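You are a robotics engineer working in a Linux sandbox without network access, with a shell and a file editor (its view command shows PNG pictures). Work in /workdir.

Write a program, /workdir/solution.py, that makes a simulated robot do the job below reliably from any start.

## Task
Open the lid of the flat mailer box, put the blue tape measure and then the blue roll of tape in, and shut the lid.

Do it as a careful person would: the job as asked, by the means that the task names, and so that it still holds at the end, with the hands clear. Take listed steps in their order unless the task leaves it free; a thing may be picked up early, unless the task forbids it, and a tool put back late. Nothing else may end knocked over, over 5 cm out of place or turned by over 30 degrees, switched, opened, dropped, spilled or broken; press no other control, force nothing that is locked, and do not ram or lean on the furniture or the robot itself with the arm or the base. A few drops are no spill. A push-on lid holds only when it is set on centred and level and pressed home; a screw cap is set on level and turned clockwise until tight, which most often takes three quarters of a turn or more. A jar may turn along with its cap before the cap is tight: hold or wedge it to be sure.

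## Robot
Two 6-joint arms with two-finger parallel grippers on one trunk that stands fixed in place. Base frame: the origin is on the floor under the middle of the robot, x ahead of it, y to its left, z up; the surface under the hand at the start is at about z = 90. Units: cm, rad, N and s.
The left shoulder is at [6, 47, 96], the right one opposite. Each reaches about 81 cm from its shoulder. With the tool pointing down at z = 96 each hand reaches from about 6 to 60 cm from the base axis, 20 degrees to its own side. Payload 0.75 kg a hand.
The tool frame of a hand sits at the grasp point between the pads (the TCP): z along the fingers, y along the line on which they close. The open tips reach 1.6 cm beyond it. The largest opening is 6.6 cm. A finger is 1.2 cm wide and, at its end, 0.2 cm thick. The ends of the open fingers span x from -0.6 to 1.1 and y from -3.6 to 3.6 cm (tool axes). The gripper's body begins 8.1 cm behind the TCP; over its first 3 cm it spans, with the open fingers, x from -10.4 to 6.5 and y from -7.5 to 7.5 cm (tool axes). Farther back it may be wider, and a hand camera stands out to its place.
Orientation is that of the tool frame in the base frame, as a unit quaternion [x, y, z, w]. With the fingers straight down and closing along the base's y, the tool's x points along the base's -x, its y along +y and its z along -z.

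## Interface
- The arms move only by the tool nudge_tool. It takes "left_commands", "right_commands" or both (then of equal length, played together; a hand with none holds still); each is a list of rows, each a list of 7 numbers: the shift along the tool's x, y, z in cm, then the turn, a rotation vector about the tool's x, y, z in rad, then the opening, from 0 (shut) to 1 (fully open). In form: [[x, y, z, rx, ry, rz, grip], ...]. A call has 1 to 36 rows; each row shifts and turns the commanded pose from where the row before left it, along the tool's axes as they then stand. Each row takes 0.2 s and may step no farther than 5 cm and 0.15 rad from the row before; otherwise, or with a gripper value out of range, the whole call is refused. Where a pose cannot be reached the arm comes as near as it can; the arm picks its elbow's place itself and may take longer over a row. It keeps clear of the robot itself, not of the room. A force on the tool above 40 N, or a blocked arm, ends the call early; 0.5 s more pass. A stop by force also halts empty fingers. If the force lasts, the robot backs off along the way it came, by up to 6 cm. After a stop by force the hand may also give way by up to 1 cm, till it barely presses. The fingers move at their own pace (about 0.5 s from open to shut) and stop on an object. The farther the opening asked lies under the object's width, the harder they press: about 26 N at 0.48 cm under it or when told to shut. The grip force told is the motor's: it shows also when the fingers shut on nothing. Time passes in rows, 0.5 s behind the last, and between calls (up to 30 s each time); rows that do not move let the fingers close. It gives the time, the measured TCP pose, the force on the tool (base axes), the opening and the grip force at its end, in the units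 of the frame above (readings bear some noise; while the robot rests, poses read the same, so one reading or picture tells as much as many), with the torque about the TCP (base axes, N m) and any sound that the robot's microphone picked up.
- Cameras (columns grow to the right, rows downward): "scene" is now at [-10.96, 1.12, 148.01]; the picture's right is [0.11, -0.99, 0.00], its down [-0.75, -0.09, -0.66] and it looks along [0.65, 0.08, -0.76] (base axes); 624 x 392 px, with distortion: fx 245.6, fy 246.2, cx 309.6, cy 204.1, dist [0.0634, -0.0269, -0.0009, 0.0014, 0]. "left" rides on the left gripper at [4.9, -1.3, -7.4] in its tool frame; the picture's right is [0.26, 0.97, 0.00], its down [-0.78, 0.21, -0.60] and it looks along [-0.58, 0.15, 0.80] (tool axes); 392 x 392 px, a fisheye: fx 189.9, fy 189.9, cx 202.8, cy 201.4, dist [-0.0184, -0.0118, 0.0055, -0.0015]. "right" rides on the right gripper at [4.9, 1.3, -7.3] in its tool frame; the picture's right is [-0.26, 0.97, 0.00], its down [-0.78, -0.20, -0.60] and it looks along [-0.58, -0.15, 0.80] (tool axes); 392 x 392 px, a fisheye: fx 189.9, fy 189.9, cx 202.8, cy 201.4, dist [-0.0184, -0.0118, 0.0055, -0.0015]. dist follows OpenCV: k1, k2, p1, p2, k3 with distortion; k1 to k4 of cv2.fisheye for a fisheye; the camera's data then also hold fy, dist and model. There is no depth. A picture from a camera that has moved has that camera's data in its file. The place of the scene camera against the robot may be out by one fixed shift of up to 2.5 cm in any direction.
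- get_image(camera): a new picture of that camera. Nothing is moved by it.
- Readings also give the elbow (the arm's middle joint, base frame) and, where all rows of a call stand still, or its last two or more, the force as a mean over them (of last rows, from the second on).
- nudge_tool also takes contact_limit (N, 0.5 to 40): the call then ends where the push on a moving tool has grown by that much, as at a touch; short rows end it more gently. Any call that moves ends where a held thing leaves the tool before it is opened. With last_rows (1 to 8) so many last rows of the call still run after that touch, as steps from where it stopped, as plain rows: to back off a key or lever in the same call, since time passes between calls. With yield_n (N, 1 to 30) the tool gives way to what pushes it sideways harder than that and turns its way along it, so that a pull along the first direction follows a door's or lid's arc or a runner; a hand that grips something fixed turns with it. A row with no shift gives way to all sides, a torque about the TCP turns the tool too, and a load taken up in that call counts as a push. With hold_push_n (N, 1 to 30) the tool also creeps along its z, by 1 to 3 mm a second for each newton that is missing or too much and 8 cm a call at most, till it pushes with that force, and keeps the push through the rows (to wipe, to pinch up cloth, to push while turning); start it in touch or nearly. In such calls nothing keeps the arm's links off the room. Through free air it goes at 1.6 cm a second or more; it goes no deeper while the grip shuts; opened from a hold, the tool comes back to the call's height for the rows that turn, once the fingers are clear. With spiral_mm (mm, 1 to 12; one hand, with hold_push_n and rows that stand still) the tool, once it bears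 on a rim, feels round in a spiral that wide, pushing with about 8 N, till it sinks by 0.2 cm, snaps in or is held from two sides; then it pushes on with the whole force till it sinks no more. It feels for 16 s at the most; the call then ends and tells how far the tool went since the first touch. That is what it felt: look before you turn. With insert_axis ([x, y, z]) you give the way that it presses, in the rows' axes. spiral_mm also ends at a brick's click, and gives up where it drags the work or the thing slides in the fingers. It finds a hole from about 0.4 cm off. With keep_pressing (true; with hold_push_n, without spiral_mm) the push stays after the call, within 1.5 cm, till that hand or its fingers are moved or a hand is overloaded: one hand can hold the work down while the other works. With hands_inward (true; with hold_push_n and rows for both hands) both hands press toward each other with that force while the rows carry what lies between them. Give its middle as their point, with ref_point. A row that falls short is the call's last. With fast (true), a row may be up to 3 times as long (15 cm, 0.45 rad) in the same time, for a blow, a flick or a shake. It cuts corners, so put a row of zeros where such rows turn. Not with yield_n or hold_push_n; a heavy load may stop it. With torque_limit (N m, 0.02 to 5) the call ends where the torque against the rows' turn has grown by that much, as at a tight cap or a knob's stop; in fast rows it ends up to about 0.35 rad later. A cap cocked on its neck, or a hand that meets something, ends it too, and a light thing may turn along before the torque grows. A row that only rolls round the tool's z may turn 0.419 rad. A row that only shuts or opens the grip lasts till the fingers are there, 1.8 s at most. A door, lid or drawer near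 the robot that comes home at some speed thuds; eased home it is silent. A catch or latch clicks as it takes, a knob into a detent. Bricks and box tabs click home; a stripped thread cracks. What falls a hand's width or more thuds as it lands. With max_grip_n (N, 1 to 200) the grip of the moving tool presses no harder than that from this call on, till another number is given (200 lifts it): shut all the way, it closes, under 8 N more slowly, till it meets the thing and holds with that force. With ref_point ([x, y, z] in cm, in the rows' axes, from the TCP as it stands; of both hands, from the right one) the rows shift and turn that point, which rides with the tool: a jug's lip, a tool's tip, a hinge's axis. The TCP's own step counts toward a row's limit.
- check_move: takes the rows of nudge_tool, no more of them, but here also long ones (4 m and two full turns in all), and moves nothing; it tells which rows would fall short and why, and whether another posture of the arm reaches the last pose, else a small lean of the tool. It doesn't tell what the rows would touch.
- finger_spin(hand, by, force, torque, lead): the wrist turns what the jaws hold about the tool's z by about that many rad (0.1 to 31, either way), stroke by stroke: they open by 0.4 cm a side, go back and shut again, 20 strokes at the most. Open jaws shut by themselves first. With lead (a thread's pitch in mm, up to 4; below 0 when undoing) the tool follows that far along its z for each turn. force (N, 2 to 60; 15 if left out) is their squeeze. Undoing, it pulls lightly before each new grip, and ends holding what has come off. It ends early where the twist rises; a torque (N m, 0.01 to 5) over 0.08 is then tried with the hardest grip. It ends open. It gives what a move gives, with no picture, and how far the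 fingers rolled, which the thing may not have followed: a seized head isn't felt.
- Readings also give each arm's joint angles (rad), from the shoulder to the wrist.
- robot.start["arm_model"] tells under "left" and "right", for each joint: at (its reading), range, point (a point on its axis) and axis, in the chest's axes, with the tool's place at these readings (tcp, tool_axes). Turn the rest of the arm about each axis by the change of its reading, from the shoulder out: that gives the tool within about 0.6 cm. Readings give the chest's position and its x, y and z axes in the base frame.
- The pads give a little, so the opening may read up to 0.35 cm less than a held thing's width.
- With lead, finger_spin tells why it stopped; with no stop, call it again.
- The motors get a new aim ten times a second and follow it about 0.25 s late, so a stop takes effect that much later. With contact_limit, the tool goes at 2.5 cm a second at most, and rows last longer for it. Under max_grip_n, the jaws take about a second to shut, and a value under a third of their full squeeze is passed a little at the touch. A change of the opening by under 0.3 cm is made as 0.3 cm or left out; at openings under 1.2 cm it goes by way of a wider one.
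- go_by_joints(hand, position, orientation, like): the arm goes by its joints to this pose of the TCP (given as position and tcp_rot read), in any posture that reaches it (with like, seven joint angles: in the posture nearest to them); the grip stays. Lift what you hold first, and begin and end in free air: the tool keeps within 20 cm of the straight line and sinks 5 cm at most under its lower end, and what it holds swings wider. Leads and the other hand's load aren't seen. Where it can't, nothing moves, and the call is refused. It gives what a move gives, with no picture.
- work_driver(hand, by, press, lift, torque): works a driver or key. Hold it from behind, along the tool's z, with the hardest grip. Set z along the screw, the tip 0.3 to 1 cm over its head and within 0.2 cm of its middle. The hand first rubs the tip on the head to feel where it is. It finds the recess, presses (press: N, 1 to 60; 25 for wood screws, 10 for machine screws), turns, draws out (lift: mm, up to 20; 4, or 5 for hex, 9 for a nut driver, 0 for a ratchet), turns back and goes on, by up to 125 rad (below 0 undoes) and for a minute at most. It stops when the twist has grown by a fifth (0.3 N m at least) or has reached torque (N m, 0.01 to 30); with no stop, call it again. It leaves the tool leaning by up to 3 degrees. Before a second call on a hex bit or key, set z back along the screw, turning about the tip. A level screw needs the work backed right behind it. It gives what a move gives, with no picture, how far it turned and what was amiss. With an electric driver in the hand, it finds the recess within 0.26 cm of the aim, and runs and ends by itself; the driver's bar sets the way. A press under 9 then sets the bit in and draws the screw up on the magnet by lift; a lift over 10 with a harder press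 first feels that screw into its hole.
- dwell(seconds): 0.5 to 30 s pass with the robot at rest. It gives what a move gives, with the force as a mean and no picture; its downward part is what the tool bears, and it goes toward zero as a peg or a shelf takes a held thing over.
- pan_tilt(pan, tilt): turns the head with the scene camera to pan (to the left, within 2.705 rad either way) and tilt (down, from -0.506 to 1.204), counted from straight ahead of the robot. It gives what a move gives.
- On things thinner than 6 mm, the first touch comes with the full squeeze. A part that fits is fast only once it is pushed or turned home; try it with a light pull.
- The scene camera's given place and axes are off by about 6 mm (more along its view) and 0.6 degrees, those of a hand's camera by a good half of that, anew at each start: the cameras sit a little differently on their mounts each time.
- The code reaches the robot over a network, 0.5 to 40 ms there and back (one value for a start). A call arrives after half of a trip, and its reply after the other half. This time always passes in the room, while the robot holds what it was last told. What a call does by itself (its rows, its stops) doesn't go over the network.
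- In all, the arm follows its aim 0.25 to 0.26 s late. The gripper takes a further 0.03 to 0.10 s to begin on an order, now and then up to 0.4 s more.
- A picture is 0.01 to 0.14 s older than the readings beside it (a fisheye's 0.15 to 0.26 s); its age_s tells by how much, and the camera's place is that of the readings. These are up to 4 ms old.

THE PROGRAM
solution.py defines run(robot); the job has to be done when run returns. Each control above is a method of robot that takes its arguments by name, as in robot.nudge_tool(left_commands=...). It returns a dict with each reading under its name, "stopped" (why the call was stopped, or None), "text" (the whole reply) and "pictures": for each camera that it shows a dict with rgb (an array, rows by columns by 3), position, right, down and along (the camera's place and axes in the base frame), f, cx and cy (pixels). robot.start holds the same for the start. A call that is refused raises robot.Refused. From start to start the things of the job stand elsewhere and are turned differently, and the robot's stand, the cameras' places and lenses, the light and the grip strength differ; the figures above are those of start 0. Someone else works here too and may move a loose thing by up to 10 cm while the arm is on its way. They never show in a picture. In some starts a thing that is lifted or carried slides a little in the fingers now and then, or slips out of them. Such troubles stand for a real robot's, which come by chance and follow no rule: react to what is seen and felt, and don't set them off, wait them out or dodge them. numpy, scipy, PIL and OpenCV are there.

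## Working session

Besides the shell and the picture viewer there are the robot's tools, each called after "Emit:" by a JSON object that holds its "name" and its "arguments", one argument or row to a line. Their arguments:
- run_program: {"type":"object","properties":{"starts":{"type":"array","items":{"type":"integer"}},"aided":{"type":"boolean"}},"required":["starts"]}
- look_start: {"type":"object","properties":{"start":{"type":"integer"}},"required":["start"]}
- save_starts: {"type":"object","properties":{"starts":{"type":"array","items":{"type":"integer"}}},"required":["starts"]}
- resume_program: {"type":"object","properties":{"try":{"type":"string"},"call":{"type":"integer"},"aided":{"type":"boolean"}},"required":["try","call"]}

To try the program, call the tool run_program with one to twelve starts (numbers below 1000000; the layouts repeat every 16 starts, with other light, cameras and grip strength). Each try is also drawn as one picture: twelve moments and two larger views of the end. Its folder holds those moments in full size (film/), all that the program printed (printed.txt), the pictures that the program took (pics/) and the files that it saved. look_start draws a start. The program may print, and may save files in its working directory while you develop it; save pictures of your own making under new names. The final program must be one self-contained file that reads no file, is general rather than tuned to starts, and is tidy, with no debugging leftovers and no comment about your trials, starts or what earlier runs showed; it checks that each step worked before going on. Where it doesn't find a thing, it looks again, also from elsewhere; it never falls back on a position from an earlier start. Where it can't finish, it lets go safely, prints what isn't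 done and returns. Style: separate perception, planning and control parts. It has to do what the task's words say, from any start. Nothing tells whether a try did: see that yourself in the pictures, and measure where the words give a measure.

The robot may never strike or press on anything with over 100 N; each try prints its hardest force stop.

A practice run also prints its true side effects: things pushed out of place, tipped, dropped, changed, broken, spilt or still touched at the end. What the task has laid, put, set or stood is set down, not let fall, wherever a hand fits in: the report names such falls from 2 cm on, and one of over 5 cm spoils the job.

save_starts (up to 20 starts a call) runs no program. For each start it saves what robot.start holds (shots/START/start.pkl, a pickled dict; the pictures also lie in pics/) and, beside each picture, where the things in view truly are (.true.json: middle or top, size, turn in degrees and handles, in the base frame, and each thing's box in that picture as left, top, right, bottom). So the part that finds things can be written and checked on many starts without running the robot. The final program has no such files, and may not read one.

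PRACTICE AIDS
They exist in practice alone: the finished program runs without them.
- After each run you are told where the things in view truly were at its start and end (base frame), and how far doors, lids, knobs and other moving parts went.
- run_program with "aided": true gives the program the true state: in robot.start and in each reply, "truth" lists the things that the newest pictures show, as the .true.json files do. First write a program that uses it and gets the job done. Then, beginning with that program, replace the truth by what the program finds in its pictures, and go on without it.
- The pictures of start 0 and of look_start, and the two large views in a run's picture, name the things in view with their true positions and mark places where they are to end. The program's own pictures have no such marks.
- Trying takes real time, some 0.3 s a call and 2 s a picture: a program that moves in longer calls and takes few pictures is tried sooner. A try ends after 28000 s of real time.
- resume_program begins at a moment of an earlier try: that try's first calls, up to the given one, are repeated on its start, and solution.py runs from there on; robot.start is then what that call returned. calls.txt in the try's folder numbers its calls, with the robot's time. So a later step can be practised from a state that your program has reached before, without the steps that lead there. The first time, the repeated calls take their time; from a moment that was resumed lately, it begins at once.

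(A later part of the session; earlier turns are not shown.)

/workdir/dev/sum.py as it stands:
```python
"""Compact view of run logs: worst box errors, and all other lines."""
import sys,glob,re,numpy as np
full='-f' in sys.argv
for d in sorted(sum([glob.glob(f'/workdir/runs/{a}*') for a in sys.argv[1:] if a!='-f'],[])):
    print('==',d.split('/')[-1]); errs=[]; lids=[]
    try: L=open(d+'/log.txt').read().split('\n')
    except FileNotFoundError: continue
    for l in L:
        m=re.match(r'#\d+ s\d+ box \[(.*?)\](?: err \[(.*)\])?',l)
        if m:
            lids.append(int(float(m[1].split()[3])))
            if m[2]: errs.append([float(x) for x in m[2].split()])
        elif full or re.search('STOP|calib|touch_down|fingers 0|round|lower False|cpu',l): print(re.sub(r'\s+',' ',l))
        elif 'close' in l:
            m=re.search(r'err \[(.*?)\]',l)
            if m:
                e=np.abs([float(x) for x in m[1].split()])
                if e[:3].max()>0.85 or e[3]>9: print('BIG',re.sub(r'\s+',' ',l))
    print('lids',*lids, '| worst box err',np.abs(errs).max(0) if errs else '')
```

Emit:
{"name": "run_program", "arguments": {
  "starts": [64,65,66,67,72,76,78,79],
  "aided": true
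}}

```text
start 64: the program ran to its end; ended at 202 s after 94 calls; force stops 0; side effects: none; picture: runs/018_start64/film.png
truly, at the start (base frame, cm): white-lined mailer box lid middle [40.6, -5.4, 99.0], turned to -0.0 degrees (shut 0.0, open 150.0); tape measure middle [39.1, 37.8, 93.3], turned -23.0 degrees; white-lined mailer box middle [40.6, -5.4, 94.4], turned -92.0 degrees; insulating tape roll middle [34.7, 22.1, 90.9], turned -128.0 degrees; staple gun lever middle [59.8, 35.6, 103.2], turned to -0.0 degrees (shut 0.0, open 22.0); white-lined mailer box end flap middle [51.5, -29.0, 94.6], turned to 43.0 degrees (shut 0.0, open 120.0); tape gun middle [47.6, -69.9, 93.3], turned -86.0 degrees; cable reel fourth socket flap middle [61.8, 64.4, 106.4], turned to 0.0 degrees (shut 0.0, open 95.0); tape gun tape roll middle [54.8, -63.8, 92.8], turned to 0.1 degrees (shut 0.0, open 360.0); staple gun middle [59.5, 33.6, 96.1], turned -99.0 degrees; cable reel first socket flap middle [65.4, 60.3, 109.6], turned to 0.0 degrees (shut 0.0, open 95.0); cable reel third socket flap middle [63.8, 62.0, 100.9], turned to -0.0 degrees (shut 0.0, open 95.0); cable reel second socket flap middle [67.5, 58.0, 104.1], turned to -0.0 degrees (shut 0.0, open 95.0); tape gun pressure roller middle [52.0, -75.3, 93.6], turned to -0.0 degrees (shut 0.0, open 360.0); staple gun magazine slider middle [57.9, 23.4, 91.6], slid to 0.0 (shut 0.0, open 9.0); tape gun middle [68.8, -48.6, 93.3], turned -112.0 degrees
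truly, at the end (base frame, cm): white-lined mailer box lid middle [40.5, -5.5, 99.0], turned to -0.0 degrees (shut 0.0, open 150.0); tape measure middle [47.1, 3.7, 93.7], turned -37.0 degrees; white-lined mailer box middle [40.5, -5.5, 94.4], turned -92.0 degrees; insulating tape roll middle [37.9, 5.0, 91.3], turned -103.0 degrees; staple gun lever middle [59.8, 35.6, 103.2], turned to -0.0 degrees (shut 0.0, open 22.0); white-lined mailer box end flap middle [51.3, -29.2, 94.6], turned to 43.0 degrees (shut 0.0, open 120.0); tape gun middle [47.6, -69.9, 93.3], turned -86.0 degrees; cable reel fourth socket flap middle [61.8, 64.4, 106.4], turned to 0.0 degrees (shut 0.0, open 95.0); staple gun middle [59.5, 33.6, 96.1], turned -99.0 degrees; cable reel first socket flap middle [65.4, 60.3, 109.6], turned to 0.0 degrees (shut 0.0, open 95.0); tape gun tape roll middle [54.8, -63.8, 92.8], turned to 0.1 degrees (shut 0.0, open 360.0); cable reel third socket flap middle [63.8, 62.0, 100.9], turned to -0.0 degrees (shut 0.0, open 95.0); cable reel second socket flap middle [67.5, 58.0, 104.1], turned to -0.0 degrees (shut 0.0, open 95.0); tape gun pressure roller middle [52.0, -75.3, 93.6], turned to -0.0 degrees (shut 0.0, open 360.0); staple gun magazine slider middle [57.9, 23.4, 91.6], slid to 0.0 (shut 0.0, open 9.0); tape gun middle [68.8, -48.6, 93.3], turned -112.0 degrees
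truly, parts that move: white-lined mailer box lid turns from 0 (shut) to 150 (open) degrees: -0 at the start, -0 to 101 on the way, -0 at the end; staple gun lever turns from 0 (shut) to 22 (open) degrees: -0 at the start, -0 to -0 on the way, -0 at the end; white-lined mailer box end flap turns from 0 (shut) to 120 (open) degrees: 43 at the start, 43 to 43 on the way, 43 at the end; cable reel fourth socket flap turns from 0 (shut) to 95 (open) degrees: 0 at the start, 0 to 0 on the way, 0 at the end; tape gun tape roll turns from 0 (shut) to 360 (open) degrees: 0.1 at the start, 0.1 to 0.1 on the way, 0.1 at the end; cable reel first socket flap turns from 0 (shut) to 95 (open) degrees: 0 at the start, 0 to 0 on the way, 0 at the end; cable reel third socket flap turns from 0 (shut) to 95 (open) degrees: -0 at the start, -0 to -0 on the way, -0 at the end; cable reel second socket flap turns from 0 (shut) to 95 (open) degrees: -0 at the start, -0 to -0 on the way, -0 at the end
Done: both things are in the box, and its lid is shut.

start 65: the program ran to its end; ended at 264 s after 114 calls; force stops 0; side effects: mailer flap was changed; picture: runs/018_start65/film.png
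truly, at the start (base frame, cm): white-lined mailer box lid middle [42.8, -4.5, 99.0], turned to -0.0 degrees (shut 0.0, open 150.0); tape measure middle [33.9, 31.7, 93.3], turned 115.0 degrees; white-lined mailer box middle [42.8, -4.5, 94.4], turned 87.0 degrees; insulating tape roll middle [43.9, 31.7, 90.9], turned -40.0 degrees; staple gun lever middle [54.8, 35.6, 103.2], turned to -0.0 degrees (shut 0.0, open 22.0); cable reel fourth socket flap middle [56.8, 64.4, 106.4], turned to 0.0 degrees (shut 0.0, open 95.0); cable reel first socket flap middle [60.4, 60.3, 109.6], turned to 0.0 degrees (shut 0.0, open 95.0); tape gun middle [42.6, -69.9, 93.3], turned -86.0 degrees; staple gun middle [54.5, 33.6, 96.1], turned -99.0 degrees; tape gun tape roll middle [49.8, -63.8, 92.8], turned to 0.1 degrees (shut 0.0, open 360.0); white-lined mailer box end flap middle [32.4, 19.4, 94.6], turned to 43.0 degrees (shut 0.0, open 120.0); cable reel third socket flap middle [58.8, 62.0, 100.9], turned to -0.0 degrees (shut 0.0, open 95.0); cable reel second socket flap middle [62.5, 58.0, 104.1], turned to -0.0 degrees (shut 0.0, open 95.0); tape gun pressure roller middle [47.0, -75.3, 93.6], turned to -0.0 degrees (shut 0.0, open 360.0); tape gun middle [63.8, -48.6, 93.3], turned -112.0 degrees; staple gun magazine slider middle [52.9, 23.4, 91.6], slid to 0.0 (shut 0.0, open 9.0)
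truly, at the end (base frame, cm): white-lined mailer box lid middle [41.7, -4.6, 99.0], turned to -0.0 degrees (shut 0.0, open 150.0); tape measure middle [32.4, 0.5, 93.7], turned 100.0 degrees; white-lined mailer box middle [41.7, -4.6, 94.4], turned 90.0 degrees; insulating tape roll middle [46.2, 0.4, 91.3], turned -41.0 degrees; staple gun lever middle [54.8, 35.6, 103.2], turned to -0.0 degrees (shut 0.0, open 22.0); marker cap middle [42.8, -86.0, 91.0], turned -84.0 degrees; sachet middle [42.8, -94.5, 90.8]; cable reel fourth socket flap middle [56.8, 64.4, 106.4], turned to 0.0 degrees (shut 0.0, open 95.0); cable reel first socket flap middle [60.4, 60.3, 109.6], turned to 0.0 degrees (shut 0.0, open 95.0); staple gun middle [54.5, 33.6, 96.1], turned -99.0 degrees; tape gun middle [42.6, -69.9, 93.3], turned -86.0 degrees; white-lined mailer box end flap middle [29.3, 19.2, 94.6], turned to 57.5 degrees (shut 0.0, open 120.0); cable reel third socket flap middle [58.8, 62.0, 100.9], turned to -0.0 degrees (shut 0.0, open 95.0); tape gun pressure roller middle [47.0, -75.3, 93.6], turned to -0.0 degrees (shut 0.0, open 360.0); cable reel second socket flap middle [62.5, 58.0, 104.1], turned to -0.0 degrees (shut 0.0, open 95.0); sachet middle [36.4, -111.4, 90.8]
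truly, parts that move: white-lined mailer box lid turns from 0 (shut) to 150 (open) degrees: -0 at the start, -0 to 150 on the way, -0 at the end; staple gun lever turns from 0 (shut) to 22 (open) degrees: -0 at the start, -0 to -0 on the way, -0 at the end; cable reel fourth socket flap turns from 0 (shut) to 95 (open) degrees: 0 at the start, 0 to 0 on the way, 0 at the end; cable reel first socket flap turns from 0 (shut) to 95 (open) degrees: 0 at the start, 0 to 0 on the way, 0 at the end; tape gun tape roll turns from 0 (shut) to 360 (open) degrees: 0.1 at the start, 0.1 to 0.1 on the way, 0.1 at the end; white-lined mailer box end flap turns from 0 (shut) to 120 (open) degrees: 43 at the start, 42.8 to 57.5 on the way, 57.5 at the end; cable reel third socket flap turns from 0 (shut) to 95 (open) degrees: -0 at the start, -0 to -0 on the way, -0 at the end; cable reel second socket flap turns from 0 (shut) to 95 (open) degrees: -0 at the start, -0 to -0 on the way, -0 at the end
Done: both things are in the box, and its lid is shut.

start 66: the program ran to its end; ended at 301 s after 132 calls; force stops 0; side effects: none; picture: runs/018_start66/film.png
truly, at the start (base frame, cm): white-lined mailer box lid middle [41.1, -12.3, 99.0], turned to -0.0 degrees (shut 0.0, open 150.0); tape measure middle [45.4, 20.0, 93.3], turned -146.0 degrees; white-lined mailer box middle [41.1, -12.3, 94.4], turned 85.0 degrees; insulating tape roll middle [32.8, 19.5, 90.9], turned -123.0 degrees; cable reel fourth socket flap middle [61.8, 59.4, 106.4], turned to 0.0 degrees (shut 0.0, open 95.0); staple gun lever middle [59.8, 30.6, 103.2], turned to -0.0 degrees (shut 0.0, open 22.0); cable reel first socket flap middle [65.4, 55.3, 109.6], turned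 to 0.0 degrees (shut 0.0, open 95.0); cable reel third socket flap middle [63.8, 57.0, 100.9], turned to -0.0 degrees (shut 0.0, open 95.0); tape gun middle [47.6, -74.9, 93.3], turned -86.0 degrees; cable reel second socket flap middle [67.5, 53.0, 104.1], turned to -0.0 degrees (shut 0.0, open 95.0); staple gun middle [59.5, 28.6, 96.1], turned -99.0 degrees; tape gun tape roll middle [54.8, -68.8, 92.8], turned to 0.1 degrees (shut 0.0, open 360.0); white-lined mailer box end flap middle [31.5, 11.9, 94.6], turned to 43.0 degrees (shut 0.0, open 120.0); order box long front flap middle [65.4, -25.0, 104.6], turned to 108.0 degrees (shut 0.0, open 190.0); cable reel drum middle [70.4, 61.3, 105.2], turned to 0.0 degrees (shut 0.0, open 360.0); tape gun middle [68.8, -53.6, 93.3], turned -112.0 degrees
truly, at the end (base frame, cm): white-lined mailer box lid middle [40.0, -12.5, 99.0], turned to -0.0 degrees (shut 0.0, open 150.0); tape measure middle [35.1, -4.1, 93.7], turned 115.0 degrees; white-lined mailer box middle [40.0, -12.5, 94.4], turned 87.0 degrees; insulating tape roll middle [44.9, -1.5, 91.3], turned -128.0 degrees; cable reel fourth socket flap middle [61.8, 59.4, 106.4], turned to 0.0 degrees (shut 0.0, open 95.0); marker cap middle [47.8, -91.0, 91.0], turned -84.0 degrees; tape gun middle [47.6, -74.9, 93.3], turned -86.0 degrees; staple gun lever middle [59.8, 30.6, 103.2], turned to -0.0 degrees (shut 0.0, open 22.0); cable reel first socket flap middle [65.4, 55.3, 109.6], turned to 0.0 degrees (shut 0.0, open 95.0); sachet middle [47.8, -99.5, 90.8]; cable reel third socket flap middle [63.8, 57.0, 100.9], turned to -0.0 degrees (shut 0.0, open 95.0); tape gun pressure roller middle [52.0, -80.3, 93.6], turned to -0.0 degrees (shut 0.0, open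 360.0); cable reel second socket flap middle [67.5, 53.0, 104.1], turned to -0.0 degrees (shut 0.0, open 95.0); staple gun middle [59.5, 28.6, 96.1], turned -99.0 degrees; marker pen middle [53.2, -90.4, 90.8], turned -84.0 degrees; sachet middle [41.4, -116.4, 90.8]
truly, parts that move: white-lined mailer box lid turns from 0 (shut) to 150 (open) degrees: -0 at the start, -0 to 150 on the way, -0 at the end; cable reel fourth socket flap turns from 0 (shut) to 95 (open) degrees: 0 at the start, 0 to 0 on the way, 0 at the end; staple gun lever turns from 0 (shut) to 22 (open) degrees: -0 at the start, -0 to -0 on the way, -0 at the end; cable reel first socket flap turns from 0 (shut) to 95 (open) degrees: 0 at the start, 0 to 0 on the way, 0 at the end; cable reel third socket flap turns from 0 (shut) to 95 (open) degrees: -0 at the start, -0 to -0 on the way, -0 at the end; cable reel second socket flap turns from 0 (shut) to 95 (open) degrees: -0 at the start, -0 to -0 on the way, -0 at the end; tape gun tape roll turns from 0 (shut) to 360 (open) degrees: 0.1 at the start, 0.1 to 0.1 on the way, 0.1 at the end; white-lined mailer box end flap turns from 0 (shut) to 120 (open) degrees: 43 at the start, 43 to 43 on the way, 43 at the end
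Trying the tape measure again: the left hand was stopped: stopped in row 6 (left hand): the held thing left the tool; the commanded pose is now the measured one.
Done: both things are in the box, and its lid is shut.

start 67: the program ran to its end; ended at 207 s after 101 calls; force stops 0; side effects: none; picture: runs/018_start67/film.png
truly, at the start (base frame, cm): white-lined mailer box lid middle [38.9, -14.7, 99.0], turned to -0.0 degrees (shut 0.0, open 150.0); tape measure middle [46.0, 38.2, 93.3], turned -10.0 degrees; white-lined mailer box middle [38.9, -14.7, 94.4], turned -93.0 degrees; insulating tape roll middle [32.0, 34.9, 90.9], turned 153.0 degrees; white-lined mailer box end flap middle [49.1, -38.6, 94.6], turned to 43.0 degrees (shut 0.0, open 120.0); staple gun lever middle [54.8, 35.6, 103.2], turned to -0.0 degrees (shut 0.0, open 22.0); cable reel fourth socket flap middle [56.8, 64.4, 106.4], turned to 0.0 degrees (shut 0.0, open 95.0); tape gun middle [42.6, -69.9, 93.3], turned -86.0 degrees; cable reel first socket flap middle [60.4, 60.3, 109.6], turned to 0.0 degrees (shut 0.0, open 95.0); staple gun middle [54.5, 33.6, 96.1], turned -99.0 degrees; tape gun tape roll middle [49.8, -63.8, 92.8], turned to 0.1 degrees (shut 0.0, open 360.0); cable reel third socket flap middle [58.8, 62.0, 100.9], turned to -0.0 degrees (shut 0.0, open 95.0); cable reel second socket flap middle [62.5, 58.0, 104.1], turned to -0.0 degrees (shut 0.0, open 95.0); tape gun pressure roller middle [47.0, -75.3, 93.6], turned to -0.0 degrees (shut 0.0, open 360.0); tape gun middle [63.8, -48.6, 93.3], turned -112.0 degrees; staple gun magazine slider middle [52.9, 23.4, 91.6], slid to 0.0 (shut 0.0, open 9.0)
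truly, at the end (base frame, cm): white-lined mailer box lid middle [39.0, -14.7, 99.0], turned to -0.0 degrees (shut 0.0, open 150.0); tape measure middle [44.7, -3.9, 93.7], turned -37.0 degrees; white-lined mailer box middle [39.0, -14.7, 94.4], turned -93.0 degrees; insulating tape roll middle [35.3, -3.5, 91.3], turned 131.0 degrees; staple gun lever middle [54.8, 35.6, 103.2], turned to -0.0 degrees (shut 0.0, open 22.0); white-lined mailer box end flap middle [49.4, -38.6, 94.6], turned to 43.0 degrees (shut 0.0, open 120.0); cable reel fourth socket flap middle [56.8, 64.4, 106.4], turned to 0.0 degrees (shut 0.0, open 95.0); cable reel first socket flap middle [60.4, 60.3, 109.6], turned to 0.0 degrees (shut 0.0, open 95.0); tape gun middle [42.6, -69.9, 93.3], turned -86.0 degrees; staple gun middle [54.5, 33.6, 96.1], turned -99.0 degrees; tape gun tape roll middle [49.8, -63.8, 92.8], turned to 0.1 degrees (shut 0.0, open 360.0); cable reel third socket flap middle [58.8, 62.0, 100.9], turned to -0.0 degrees (shut 0.0, open 95.0); cable reel second socket flap middle [62.5, 58.0, 104.1], turned to -0.0 degrees (shut 0.0, open 95.0); tape gun pressure roller middle [47.0, -75.3, 93.6], turned to -0.0 degrees (shut 0.0, open 360.0); tape gun middle [63.8, -48.6, 93.3], turned -112.0 degrees; staple gun magazine slider middle [52.9, 23.4, 91.6], slid to 0.0 (shut 0.0, open 9.0)
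truly, parts that move: white-lined mailer box lid turns from 0 (shut) to 150 (open) degrees: -0 at the start, -0 to 98.6 on the way, -0 at the end; white-lined mailer box end flap turns from 0 (shut) to 120 (open) degrees: 43 at the start, 43 to 43 on the way, 43 at the end; staple gun lever turns from 0 (shut) to 22 (open) degrees: -0 at the start, -0 to -0 on the way, -0 at the end; cable reel fourth socket flap turns from 0 (shut) to 95 (open) degrees: 0 at the start, 0 to 0 on the way, 0 at the end; cable reel first socket flap turns from 0 (shut) to 95 (open) degrees: 0 at the start, 0 to 0 on the way, 0 at the end; tape gun tape roll turns from 0 (shut) to 360 (open) degrees: 0.1 at the start, 0.1 to 0.1 on the way, 0.1 at the end; cable reel third socket flap turns from 0 (shut) to 95 (open) degrees: -0 at the start, -0 to -0 on the way, -0 at the end; cable reel second socket flap turns from 0 (shut) to 95 (open) degrees: -0 at the start, -0 to -0 on the way, -0 at the end
Done: both things are in the box, and its lid is shut.

start 72: the program ran to its end; ended at 240 s after 118 calls; force stops 0; side effects: none; picture: runs/018_start72/film.png
truly, at the start (base frame, cm): white-lined mailer box lid middle [44.0, -18.3, 99.0], turned to -0.0 degrees (shut 0.0, open 150.0); tape measure middle [39.1, 36.6, 93.3], turned -33.0 degrees; white-lined mailer box middle [44.0, -18.3, 94.4], turned -90.0 degrees; insulating tape roll middle [32.6, 18.1, 90.9], turned 61.0 degrees; white-lined mailer box end flap middle [55.6, -41.5, 94.6], turned to 43.0 degrees (shut 0.0, open 120.0); cable reel fourth socket flap middle [61.8, 54.4, 106.4], turned to 0.0 degrees (shut 0.0, open 95.0); cable reel first socket flap middle [65.4, 50.3, 109.6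], turned to 0.0 degrees (shut 0.0, open 95.0); cable reel third socket flap middle [63.8, 52.0, 100.9], turned to -0.0 degrees (shut 0.0, open 95.0); staple gun lever middle [59.8, 25.6, 103.2], turned to -0.0 degrees (shut 0.0, open 22.0); cable reel second socket flap middle [67.5, 48.0, 104.1], turned to -0.0 degrees (shut 0.0, open 95.0); order box long front flap middle [65.4, -30.0, 104.6], turned to 108.0 degrees (shut 0.0, open 190.0); staple gun middle [59.5, 23.6, 96.1], turned -99.0 degrees; cable reel drum middle [70.4, 56.3, 105.2], turned to 0.0 degrees (shut 0.0, open 360.0); tape gun middle [47.6, -79.9, 93.3], turned -86.0 degrees; tape gun tape roll middle [54.8, -73.8, 92.8], turned to 0.1 degrees (shut 0.0, open 360.0)
truly, at the end (base frame, cm): white-lined mailer box lid middle [44.0, -18.3, 99.0], turned to -0.0 degrees (shut 0.0, open 150.0); tape measure middle [35.9, -12.6, 93.7], turned -99.0 degrees; white-lined mailer box middle [44.0, -18.3, 94.4], turned -90.0 degrees; insulating tape roll middle [46.2, -11.0, 91.3], turned -15.0 degrees; white-lined mailer box end flap middle [55.6, -41.6, 94.6], turned to 43.0 degrees (shut 0.0, open 120.0); cable reel fourth socket flap middle [61.8, 54.4, 106.4], turned to 0.0 degrees (shut 0.0, open 95.0); cable reel first socket flap middle [65.4, 50.3, 109.6], turned to 0.0 degrees (shut 0.0, open 95.0); cable reel third socket flap middle [63.8, 52.0, 100.9], turned to -0.0 degrees (shut 0.0, open 95.0); staple gun lever middle [59.8, 25.6, 103.2], turned to -0.0 degrees (shut 0.0, open 22.0); cable reel second socket flap middle [67.5, 48.0, 104.1], turned to -0.0 degrees (shut 0.0, open 95.0); order box long front flap middle [65.4, -30.0, 104.6], turned to 108.0 degrees (shut 0.0, open 190.0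); staple gun middle [59.5, 23.6, 96.1], turned -99.0 degrees; cable reel drum middle [70.4, 56.3, 105.2], turned to 0.0 degrees (shut 0.0, open 360.0); tape gun middle [47.6, -79.9, 93.3], turned -86.0 degrees; tape gun tape roll middle [54.8, -73.8, 92.8], turned to 0.1 degrees (shut 0.0, open 360.0); tape gun middle [68.8, -58.6, 93.3], turned -112.0 degrees
truly, parts that move: white-lined mailer box lid turns from 0 (shut) to 150 (open) degrees: -0 at the start, -0 to 112.8 on the way, -0 at the end; white-lined mailer box end flap turns from 0 (shut) to 120 (open) degrees: 43 at the start, 43 to 43 on the way, 43 at the end; cable reel fourth socket flap turns from 0 (shut) to 95 (open) degrees: 0 at the start, 0 to 0 on the way, 0 at the end; cable reel first socket flap turns from 0 (shut) to 95 (open) degrees: 0 at the start, 0 to 0 on the way, 0 at the end; cable reel third socket flap turns from 0 (shut) to 95 (open) degrees: -0 at the start, -0 to -0 on the way, -0 at the end; staple gun lever turns from 0 (shut) to 22 (open) degrees: -0 at the start, -0 to -0 on the way, -0 at the end; cable reel second socket flap turns from 0 (shut) to 95 (open) degrees: -0 at the start, -0 to -0 on the way, -0 at the end; order box long front flap turns from 0 (shut) to 190 (open) degrees: 108 at the start, 108 to 108 on the way, 108 at the end
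Trying the roll of tape again: the left hand was stopped: stopped in row 4 (left hand): the held thing left the tool; the commanded pose is now the measured one.
Done: both things are in the box, and its lid is shut.

start 76: the program ran to its end; ended at 261 s after 113 calls; force stops 0; side effects: none; picture: runs/018_start76/film.png
truly, at the start (base frame, cm): white-lined mailer box lid middle [37.7, -12.8, 99.0], turned to -0.0 degrees (shut 0.0, open 150.0); tape measure middle [27.1, 16.0, 93.3], turned -125.0 degrees; white-lined mailer box middle [37.7, -12.8, 94.4], turned 85.0 degrees; insulating tape roll middle [42.3, 15.4, 90.9], turned 114.0 degrees; cable reel fourth socket flap middle [56.8, 59.4, 106.4], turned to 0.0 degrees (shut 0.0, open 95.0); cable reel first socket flap middle [60.4, 55.3, 109.6], turned to 0.0 degrees (shut 0.0, open 95.0); staple gun lever middle [54.8, 30.6, 103.2], turned to -0.0 degrees (shut 0.0, open 22.0); cable reel third socket flap middle [58.8, 57.0, 100.9], turned to -0.0 degrees (shut 0.0, open 95.0); cable reel second socket flap middle [62.5, 53.0, 104.1], turned to -0.0 degrees (shut 0.0, open 95.0); staple gun middle [54.5, 28.6, 96.1], turned -99.0 degrees; tape gun middle [42.6, -74.9, 93.3], turned -86.0 degrees; tape gun tape roll middle [49.8, -68.8, 92.8], turned to 0.1 degrees (shut 0.0, open 360.0); order box long front flap middle [60.4, -25.0, 104.6], turned to 108.0 degrees (shut 0.0, open 190.0); cable reel drum middle [65.4, 61.3, 105.2], turned to 0.0 degrees (shut 0.0, open 360.0); tape gun middle [63.8, -53.6, 93.3], turned -112.0 degrees; white-lined mailer box end flap middle [28.3, 11.5, 94.6], turned to 43.0 degrees (shut 0.0, open 120.0)
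truly, at the end (base frame, cm): white-lined mailer box lid middle [36.8, -12.4, 99.0], turned to -0.0 degrees (shut 0.0, open 150.0); tape measure middle [31.3, -6.1, 93.7], turned -52.0 degrees; white-lined mailer box middle [36.8, -12.4, 94.4], turned 87.0 degrees; insulating tape roll middle [40.3, -1.2, 91.3], turned 102.0 degrees; cable reel fourth socket flap middle [56.8, 59.4, 106.4], turned to 0.0 degrees (shut 0.0, open 95.0); marker cap middle [42.8, -91.0, 91.0], turned -84.0 degrees; cable reel first socket flap middle [60.4, 55.3, 109.6], turned to 0.0 degrees (shut 0.0, open 95.0); tape gun middle [42.6, -74.9, 93.3], turned -86.0 degrees; staple gun lever middle [54.8, 30.6, 103.2], turned to -0.0 degrees (shut 0.0, open 22.0); sachet middle [42.8, -99.5, 90.8]; cable reel third socket flap middle [58.8, 57.0, 100.9], turned to -0.0 degrees (shut 0.0, open 95.0); tape gun pressure roller middle [47.0, -80.3, 93.6], turned to -0.0 degrees (shut 0.0, open 360.0); cable reel second socket flap middle [62.5, 53.0, 104.1], turned to -0.0 degrees (shut 0.0, open 95.0); staple gun middle [54.5, 28.6, 96.1], turned -99.0 degrees; marker pen middle [48.2, -90.4, 90.8], turned -84.0 degrees; sachet middle [36.4, -116.4, 90.8]
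truly, parts that move: white-lined mailer box lid turns from 0 (shut) to 150 (open) degrees: -0 at the start, -0 to 150 on the way, -0 at the end; cable reel fourth socket flap turns from 0 (shut) to 95 (open) degrees: 0 at the start, 0 to 0 on the way, 0 at the end; cable reel first socket flap turns from 0 (shut) to 95 (open) degrees: 0 at the start, 0 to 0 on the way, 0 at the end; staple gun lever turns from 0 (shut) to 22 (open) degrees: -0 at the start, -0 to -0 on the way, -0 at the end; cable reel third socket flap turns from 0 (shut) to 95 (open) degrees: -0 at the start, -0 to -0 on the way, -0 at the end; cable reel second socket flap turns from 0 (shut) to 95 (open) degrees: -0 at the start, -0 to -0 on the way, -0 at the end; tape gun tape roll turns from 0 (shut) to 360 (open) degrees: 0.1 at the start, 0.1 to 0.1 on the way, 0.1 at the end; order box long front flap turns from 0 (shut) to 190 (open) degrees: 108 at the start, 108 to 108 on the way, 108 at the end
Done: both things are in the box, and its lid is shut.

start 78: the program ran to its end; ended at 283 s after 120 calls; force stops 0; side effects: none; picture: runs/018_start78/film.png
truly, at the start (base frame, cm): white-lined mailer box lid middle [40.4, -26.0, 99.0], turned to -0.0 degrees (shut 0.0, open 150.0); tape measure middle [28.7, 27.4, 93.3], turned 39.0 degrees; white-lined mailer box middle [40.4, -26.0, 94.4], turned 87.0 degrees; insulating tape roll middle [38.9, 6.2, 90.9], turned -142.0 degrees; cable reel fourth socket flap middle [56.8, 49.4, 106.4], turned to 0.0 degrees (shut 0.0, open 95.0); cable reel first socket flap middle [60.4, 45.3, 109.6], turned to 0.0 degrees (shut 0.0, open 95.0); cable reel third socket flap middle [58.8, 47.0, 100.9], turned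 to -0.0 degrees (shut 0.0, open 95.0); order box long front flap middle [60.4, -35.0, 104.6], turned to 108.0 degrees (shut 0.0, open 190.0); cable reel second socket flap middle [62.5, 43.0, 104.1], turned to -0.0 degrees (shut 0.0, open 95.0); cable reel drum middle [65.4, 51.3, 105.2], turned to 0.0 degrees (shut 0.0, open 360.0); staple gun lever middle [54.8, 20.6, 103.2], turned to -0.0 degrees (shut 0.0, open 22.0); cable reel middle [65.8, 51.7, 105.8], turned -48.0 degrees; order box short right flap middle [70.0, -47.7, 104.2], turned to 102.0 degrees (shut 0.0, open 190.0); staple gun middle [54.5, 18.6, 96.1], turned -99.0 degrees; tape gun middle [63.8, -63.6, 93.3], turned -112.0 degrees; tape gun tape roll middle [49.8, -78.8, 92.8], turned to 0.1 degrees (shut 0.0, open 360.0)
truly, at the end (base frame, cm): white-lined mailer box lid middle [40.0, -26.0, 99.0], turned to -0.0 degrees (shut 0.0, open 150.0); tape measure middle [33.2, -13.5, 93.7], turned -99.0 degrees; white-lined mailer box middle [40.0, -26.0, 94.4], turned 87.0 degrees; insulating tape roll middle [43.4, -11.1, 91.3], turned -122.0 degrees; cable reel fourth socket flap middle [56.8, 49.4, 106.4], turned to 0.0 degrees (shut 0.0, open 95.0); tape gun middle [42.6, -84.9, 93.3], turned -86.0 degrees; cable reel first socket flap middle [60.4, 45.3, 109.6], turned to 0.0 degrees (shut 0.0, open 95.0); cable reel third socket flap middle [58.8, 47.0, 100.9], turned to -0.0 degrees (shut 0.0, open 95.0); tape gun pressure roller middle [47.0, -90.3, 93.6], turned to -0.0 degrees (shut 0.0, open 360.0); marker cap middle [42.8, -101.0, 91.0], turned -84.0 degrees; cable reel second socket flap middle [62.5, 43.0, 104.1], turned to -0.0 degrees (shut 0.0, open 95.0); tape gun tape roll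 middle [49.8, -78.8, 92.8], turned to 0.1 degrees (shut 0.0, open 360.0); cable reel drum middle [65.4, 51.3, 105.2], turned to 0.0 degrees (shut 0.0, open 360.0); sachet middle [42.8, -109.5, 90.8]; staple gun lever middle [54.8, 20.6, 103.2], turned to -0.0 degrees (shut 0.0, open 22.0); marker pen middle [48.2, -100.4, 90.8], turned -84.0 degrees
truly, parts that move: white-lined mailer box lid turns from 0 (shut) to 150 (open) degrees: -0 at the start, -0 to 150 on the way, -0 at the end; cable reel fourth socket flap turns from 0 (shut) to 95 (open) degrees: 0 at the start, 0 to 0 on the way, 0 at the end; cable reel first socket flap turns from 0 (shut) to 95 (open) degrees: 0 at the start, 0 to 0 on the way, 0 at the end; cable reel third socket flap turns from 0 (shut) to 95 (open) degrees: -0 at the start, -0 to -0 on the way, -0 at the end; order box long front flap turns from 0 (shut) to 190 (open) degrees: 108 at the start, 108 to 108 on the way, 108 at the end; cable reel second socket flap turns from 0 (shut) to 95 (open) degrees: -0 at the start, -0 to -0 on the way, -0 at the end; cable reel drum turns from 0 (shut) to 360 (open) degrees: 0 at the start, 0 to 0 on the way, 0 at the end; staple gun lever turns from 0 (shut) to 22 (open) degrees: -0 at the start, -0 to -0 on the way, -0 at the end
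Done: both things are in the box, and its lid is shut.

start 79: the program ran to its end; ended at 259 s after 114 calls; force stops 0; side effects: none; picture: runs/018_start79/film.png
truly, at the start (base frame, cm): white-lined mailer box lid middle [47.4, -15.6, 99.0], turned to -0.0 degrees (shut 0.0, open 150.0); tape measure middle [32.2, 25.4, 93.3], turned 56.0 degrees; white-lined mailer box middle [47.4, -15.6, 94.4], turned 84.0 degrees; insulating tape roll middle [50.3, 21.1, 90.9], turned 92.0 degrees; cable reel fourth socket flap middle [61.8, 54.4, 106.4], turned to 0.0 degrees (shut 0.0, open 95.0); cable reel first socket flap middle [65.4, 50.3, 109.6], turned to 0.0 degrees (shut 0.0, open 95.0); cable reel third socket flap middle [63.8, 52.0, 100.9], turned to -0.0 degrees (shut 0.0, open 95.0); staple gun lever middle [59.8, 25.6, 103.2], turned to -0.0 degrees (shut 0.0, open 22.0); cable reel second socket flap middle [67.5, 48.0, 104.1], turned to -0.0 degrees (shut 0.0, open 95.0); order box long front flap middle [65.4, -30.0, 104.6], turned to 108.0 degrees (shut 0.0, open 190.0); staple gun middle [59.5, 23.6, 96.1], turned -99.0 degrees; cable reel drum middle [70.4, 56.3, 105.2], turned to 0.0 degrees (shut 0.0, open 360.0); tape gun middle [47.6, -79.9, 93.3], turned -86.0 degrees; tape gun tape roll middle [54.8, -73.8, 92.8], turned to 0.1 degrees (shut 0.0, open 360.0); white-lined mailer box end flap middle [38.2, 8.7, 94.6], turned to 43.0 degrees (shut 0.0, open 120.0)
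truly, at the end (base frame, cm): white-lined mailer box lid middle [46.1, -15.8, 99.0], turned to -0.0 degrees (shut 0.0, open 150.0); tape measure middle [41.7, -7.8, 93.7], turned 115.0 degrees; white-lined mailer box middle [46.1, -15.8, 94.4], turned 87.0 degrees; insulating tape roll middle [49.7, -1.6, 91.3], turned 96.0 degrees; cable reel fourth socket flap middle [61.8, 54.4, 106.4], turned to 0.0 degrees (shut 0.0, open 95.0); tape gun middle [47.6, -79.9, 93.3], turned -86.0 degrees; cable reel first socket flap middle [65.4, 50.3, 109.6], turned to 0.0 degrees (shut 0.0, open 95.0); marker cap middle [47.8, -96.0, 91.0], turned -84.0 degrees; cable reel third socket flap middle [63.8, 52.0, 100.9], turned to -0.0 degrees (shut 0.0, open 95.0); tape gun pressure roller middle [52.0, -85.3, 93.6], turned to -0.0 degrees (shut 0.0, open 360.0); staple gun lever middle [59.8, 25.6, 103.2], turned to -0.0 degrees (shut 0.0, open 22.0); cable reel second socket flap middle [67.5, 48.0, 104.1], turned to -0.0 degrees (shut 0.0, open 95.0); marker pen middle [53.2, -95.4, 90.8], turned -84.0 degrees; staple gun middle [59.5, 23.6, 96.1], turned -99.0 degrees; tape gun tape roll middle [54.8, -73.8, 92.8], turned to 0.1 degrees (shut 0.0, open 360.0); cable reel drum middle [70.4, 56.3, 105.2], turned to 0.0 degrees (shut 0.0, open 360.0)
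truly, parts that move: white-lined mailer box lid turns from 0 (shut) to 150 (open) degrees: -0 at the start, -0 to 150 on the way, -0 at the end; cable reel fourth socket flap turns from 0 (shut) to 95 (open) degrees: 0 at the start, 0 to 0 on the way, 0 at the end; cable reel first socket flap turns from 0 (shut) to 95 (open) degrees: 0 at the start, 0 to 0 on the way, 0 at the end; cable reel third socket flap turns from 0 (shut) to 95 (open) degrees: -0 at the start, -0 to -0 on the way, -0 at the end; staple gun lever turns from 0 (shut) to 22 (open) degrees: -0 at the start, -0 to -0 on the way, -0 at the end; cable reel second socket flap turns from 0 (shut) to 95 (open) degrees: -0 at the start, -0 to -0 on the way, -0 at the end; order box long front flap turns from 0 (shut) to 190 (open) degrees: 108 at the start, 108 to 108 on the way, 108 at the end; cable reel drum turns from 0 (shut) to 360 (open) degrees: 0 at the start, 0 to 0 on the way, 0 at the end
Done: both things are in the box, and its lid is shut.
```

```bash
cd /workdir; ls; ls runs | tail -30; wc -l src/*.py; cd dev; python sum.py -f 018_start65
```

```text
build.sh
dev
pics
runs
shots
solution.py
src
src_v0
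start0
009_start2
009_start8
010_start4
010_start5
010_start6
010_start7
011_start10
011_start11
011_start13
011_start14
011_start15
011_start9
012_start14
013_start14
014_start12
015_start12
016_start36
016_start37
016_start46
016_start48
016_start61
017_start48
018_start64
018_start65
018_start66
018_start67
018_start72
018_start76
018_start78
018_start79
  112 src/a_head.py
  206 src/b_models.py
  344 src/c_see.py
  399 src/d_plan.py
  134 src/e_control.py
  346 src/f_job.py
 1541 total
== 018_start65
#2 s0 find_box [42.6 -6.1 -3. 0. ] err [-0.2 -1.6 0. 0. ] offset [0. 0. 1.3]
#3 s1 survey roll [43.8 30.6 90. 0. ] err [-0.1 -1.1 0. 0. ] tape [ 33.9 30.5 90. -67.7] err [-0. -1.2 0. -2.7]
#5 s2 calibrate True [39.5 -7.9 -3. 0. ] err [-3.3 -3.4 0. 0. ] offset [-3.1 -1.8 1.3]
#8 s4 survey roll [40.6 28.7 90. 0. ] err [-3.3 -3. 0. 0. ] tape [ 30.8 28.8 90. -64.5] err [-3.1 -2.9 0. 0.5]
#16 s6 forked left 18 [27.6 20.4 20.4 13.2 6. -1.2 -1.2 -1.2 -1.2 -1.2 -1.2 -1.2 -1.2] [10. 10. 10. 10. 10. 10. 10. 10. 10. 10. 10. 10. 20.]
#31 s14 survey roll [40.6 28.7 90. 0. ] err [-3.3 -3. 0. 0. ] tape [ 30.7 28.7 90. -67.6] err [-3.2 -3. 0. -2.6]
#34 s15 close tape [ 33.2 31.6 90.3 -60.9] err [-0.7 -0.1 0.3 4.1] hand [ 30.7 29.3 104.5]
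#37 s16 close tape [ 33.5 31.3 90.3 -62.2] err [-0.4 -0.4 0.3 2.8] hand [ 32.6 32.3 104.5]
#40 s17 close tape [ 33.4 31.4 90.5 -60.5] err [-0.5 -0.3 0.5 4.5] hand [ 33.6 31.3 100.4]
#42 s17 lower True [ 0.2 -0.1 0.5] [3.3 0.5 7.8]
#45 s17 fingers 0 3.18 at [33.5 31.3 95.3] lean 10
#51 s18 touch_down [0.2 0.1 0.4] aim [0. 0. 0.2] [ 11.5 -15.1 15.4]
#52 s18 fingers 5.25 5.28 at [33.2 0.6 95.4] lean 10
#55 s19 close tape [ 31.7 0.5 90.8 -75.2] err [-0.7 -0.2 0.4 4.8] hand [ 32.9 0.6 104.9]
#59 s21 survey roll [40.7 28.8 90. 0. ] err [-3.2 -2.9 0. 0. ]
#62 s22 close roll [43.3 31.8 90. 0. ] err [-0.6 0.1 -0. 0. ] hand [ 39. 32. 100.2]
#65 s23 close roll [43.5 31.4 90. 0. ] err [-0.4 -0.3 0. 0. ] hand [ 41.5 35.2 100.1]
#69 s24 close roll [43.5 31.5 90.1 0. ] err [-0.4 -0.2 0.1 0. ] hand [42.3 33.6 95.2]
#71 s24 lower True [-0. -0.1 0.1] [2.1 1.2 6.4]
#77 s24 fingers 0 5.16 at [43.5 31.6 92.5] lean 28
#86 s25 touch_down [ 0.3 -0.1 -0.2] aim [-0. 0. -1.2] [ 5.3 -5.7 12.5]
#87 s25 fingers 6.6 6.58 at [45.6 1.3 92.3] lean 29
#90 s26 close roll [45.7 0.3 90.7 15.7] err [-0.5 -0.3 0.3 0. ] hand [45.4 1.4 98.8]
#91 s26 fingers 6.6 6.6 at [45.4 1.4 98.9] lean 25
#100 s28 forked left 20.5 [-8.4 -8.4 -1.2 -1.2 -1.2 -1.2 -1.2 -1.2 -1.2 -1.2 6. 13.2 13.2] [20. 10. 10. 10. 10. 10. 10. 10. 10. 10. 10. 10. 10.]
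cpu 72

lids 0 0 0 28 59 92 137 149 150 150 150 149 150 150 149 134 105 73 24 0 0 | worst box err [3.9 3.7 0.8 1.3]
```

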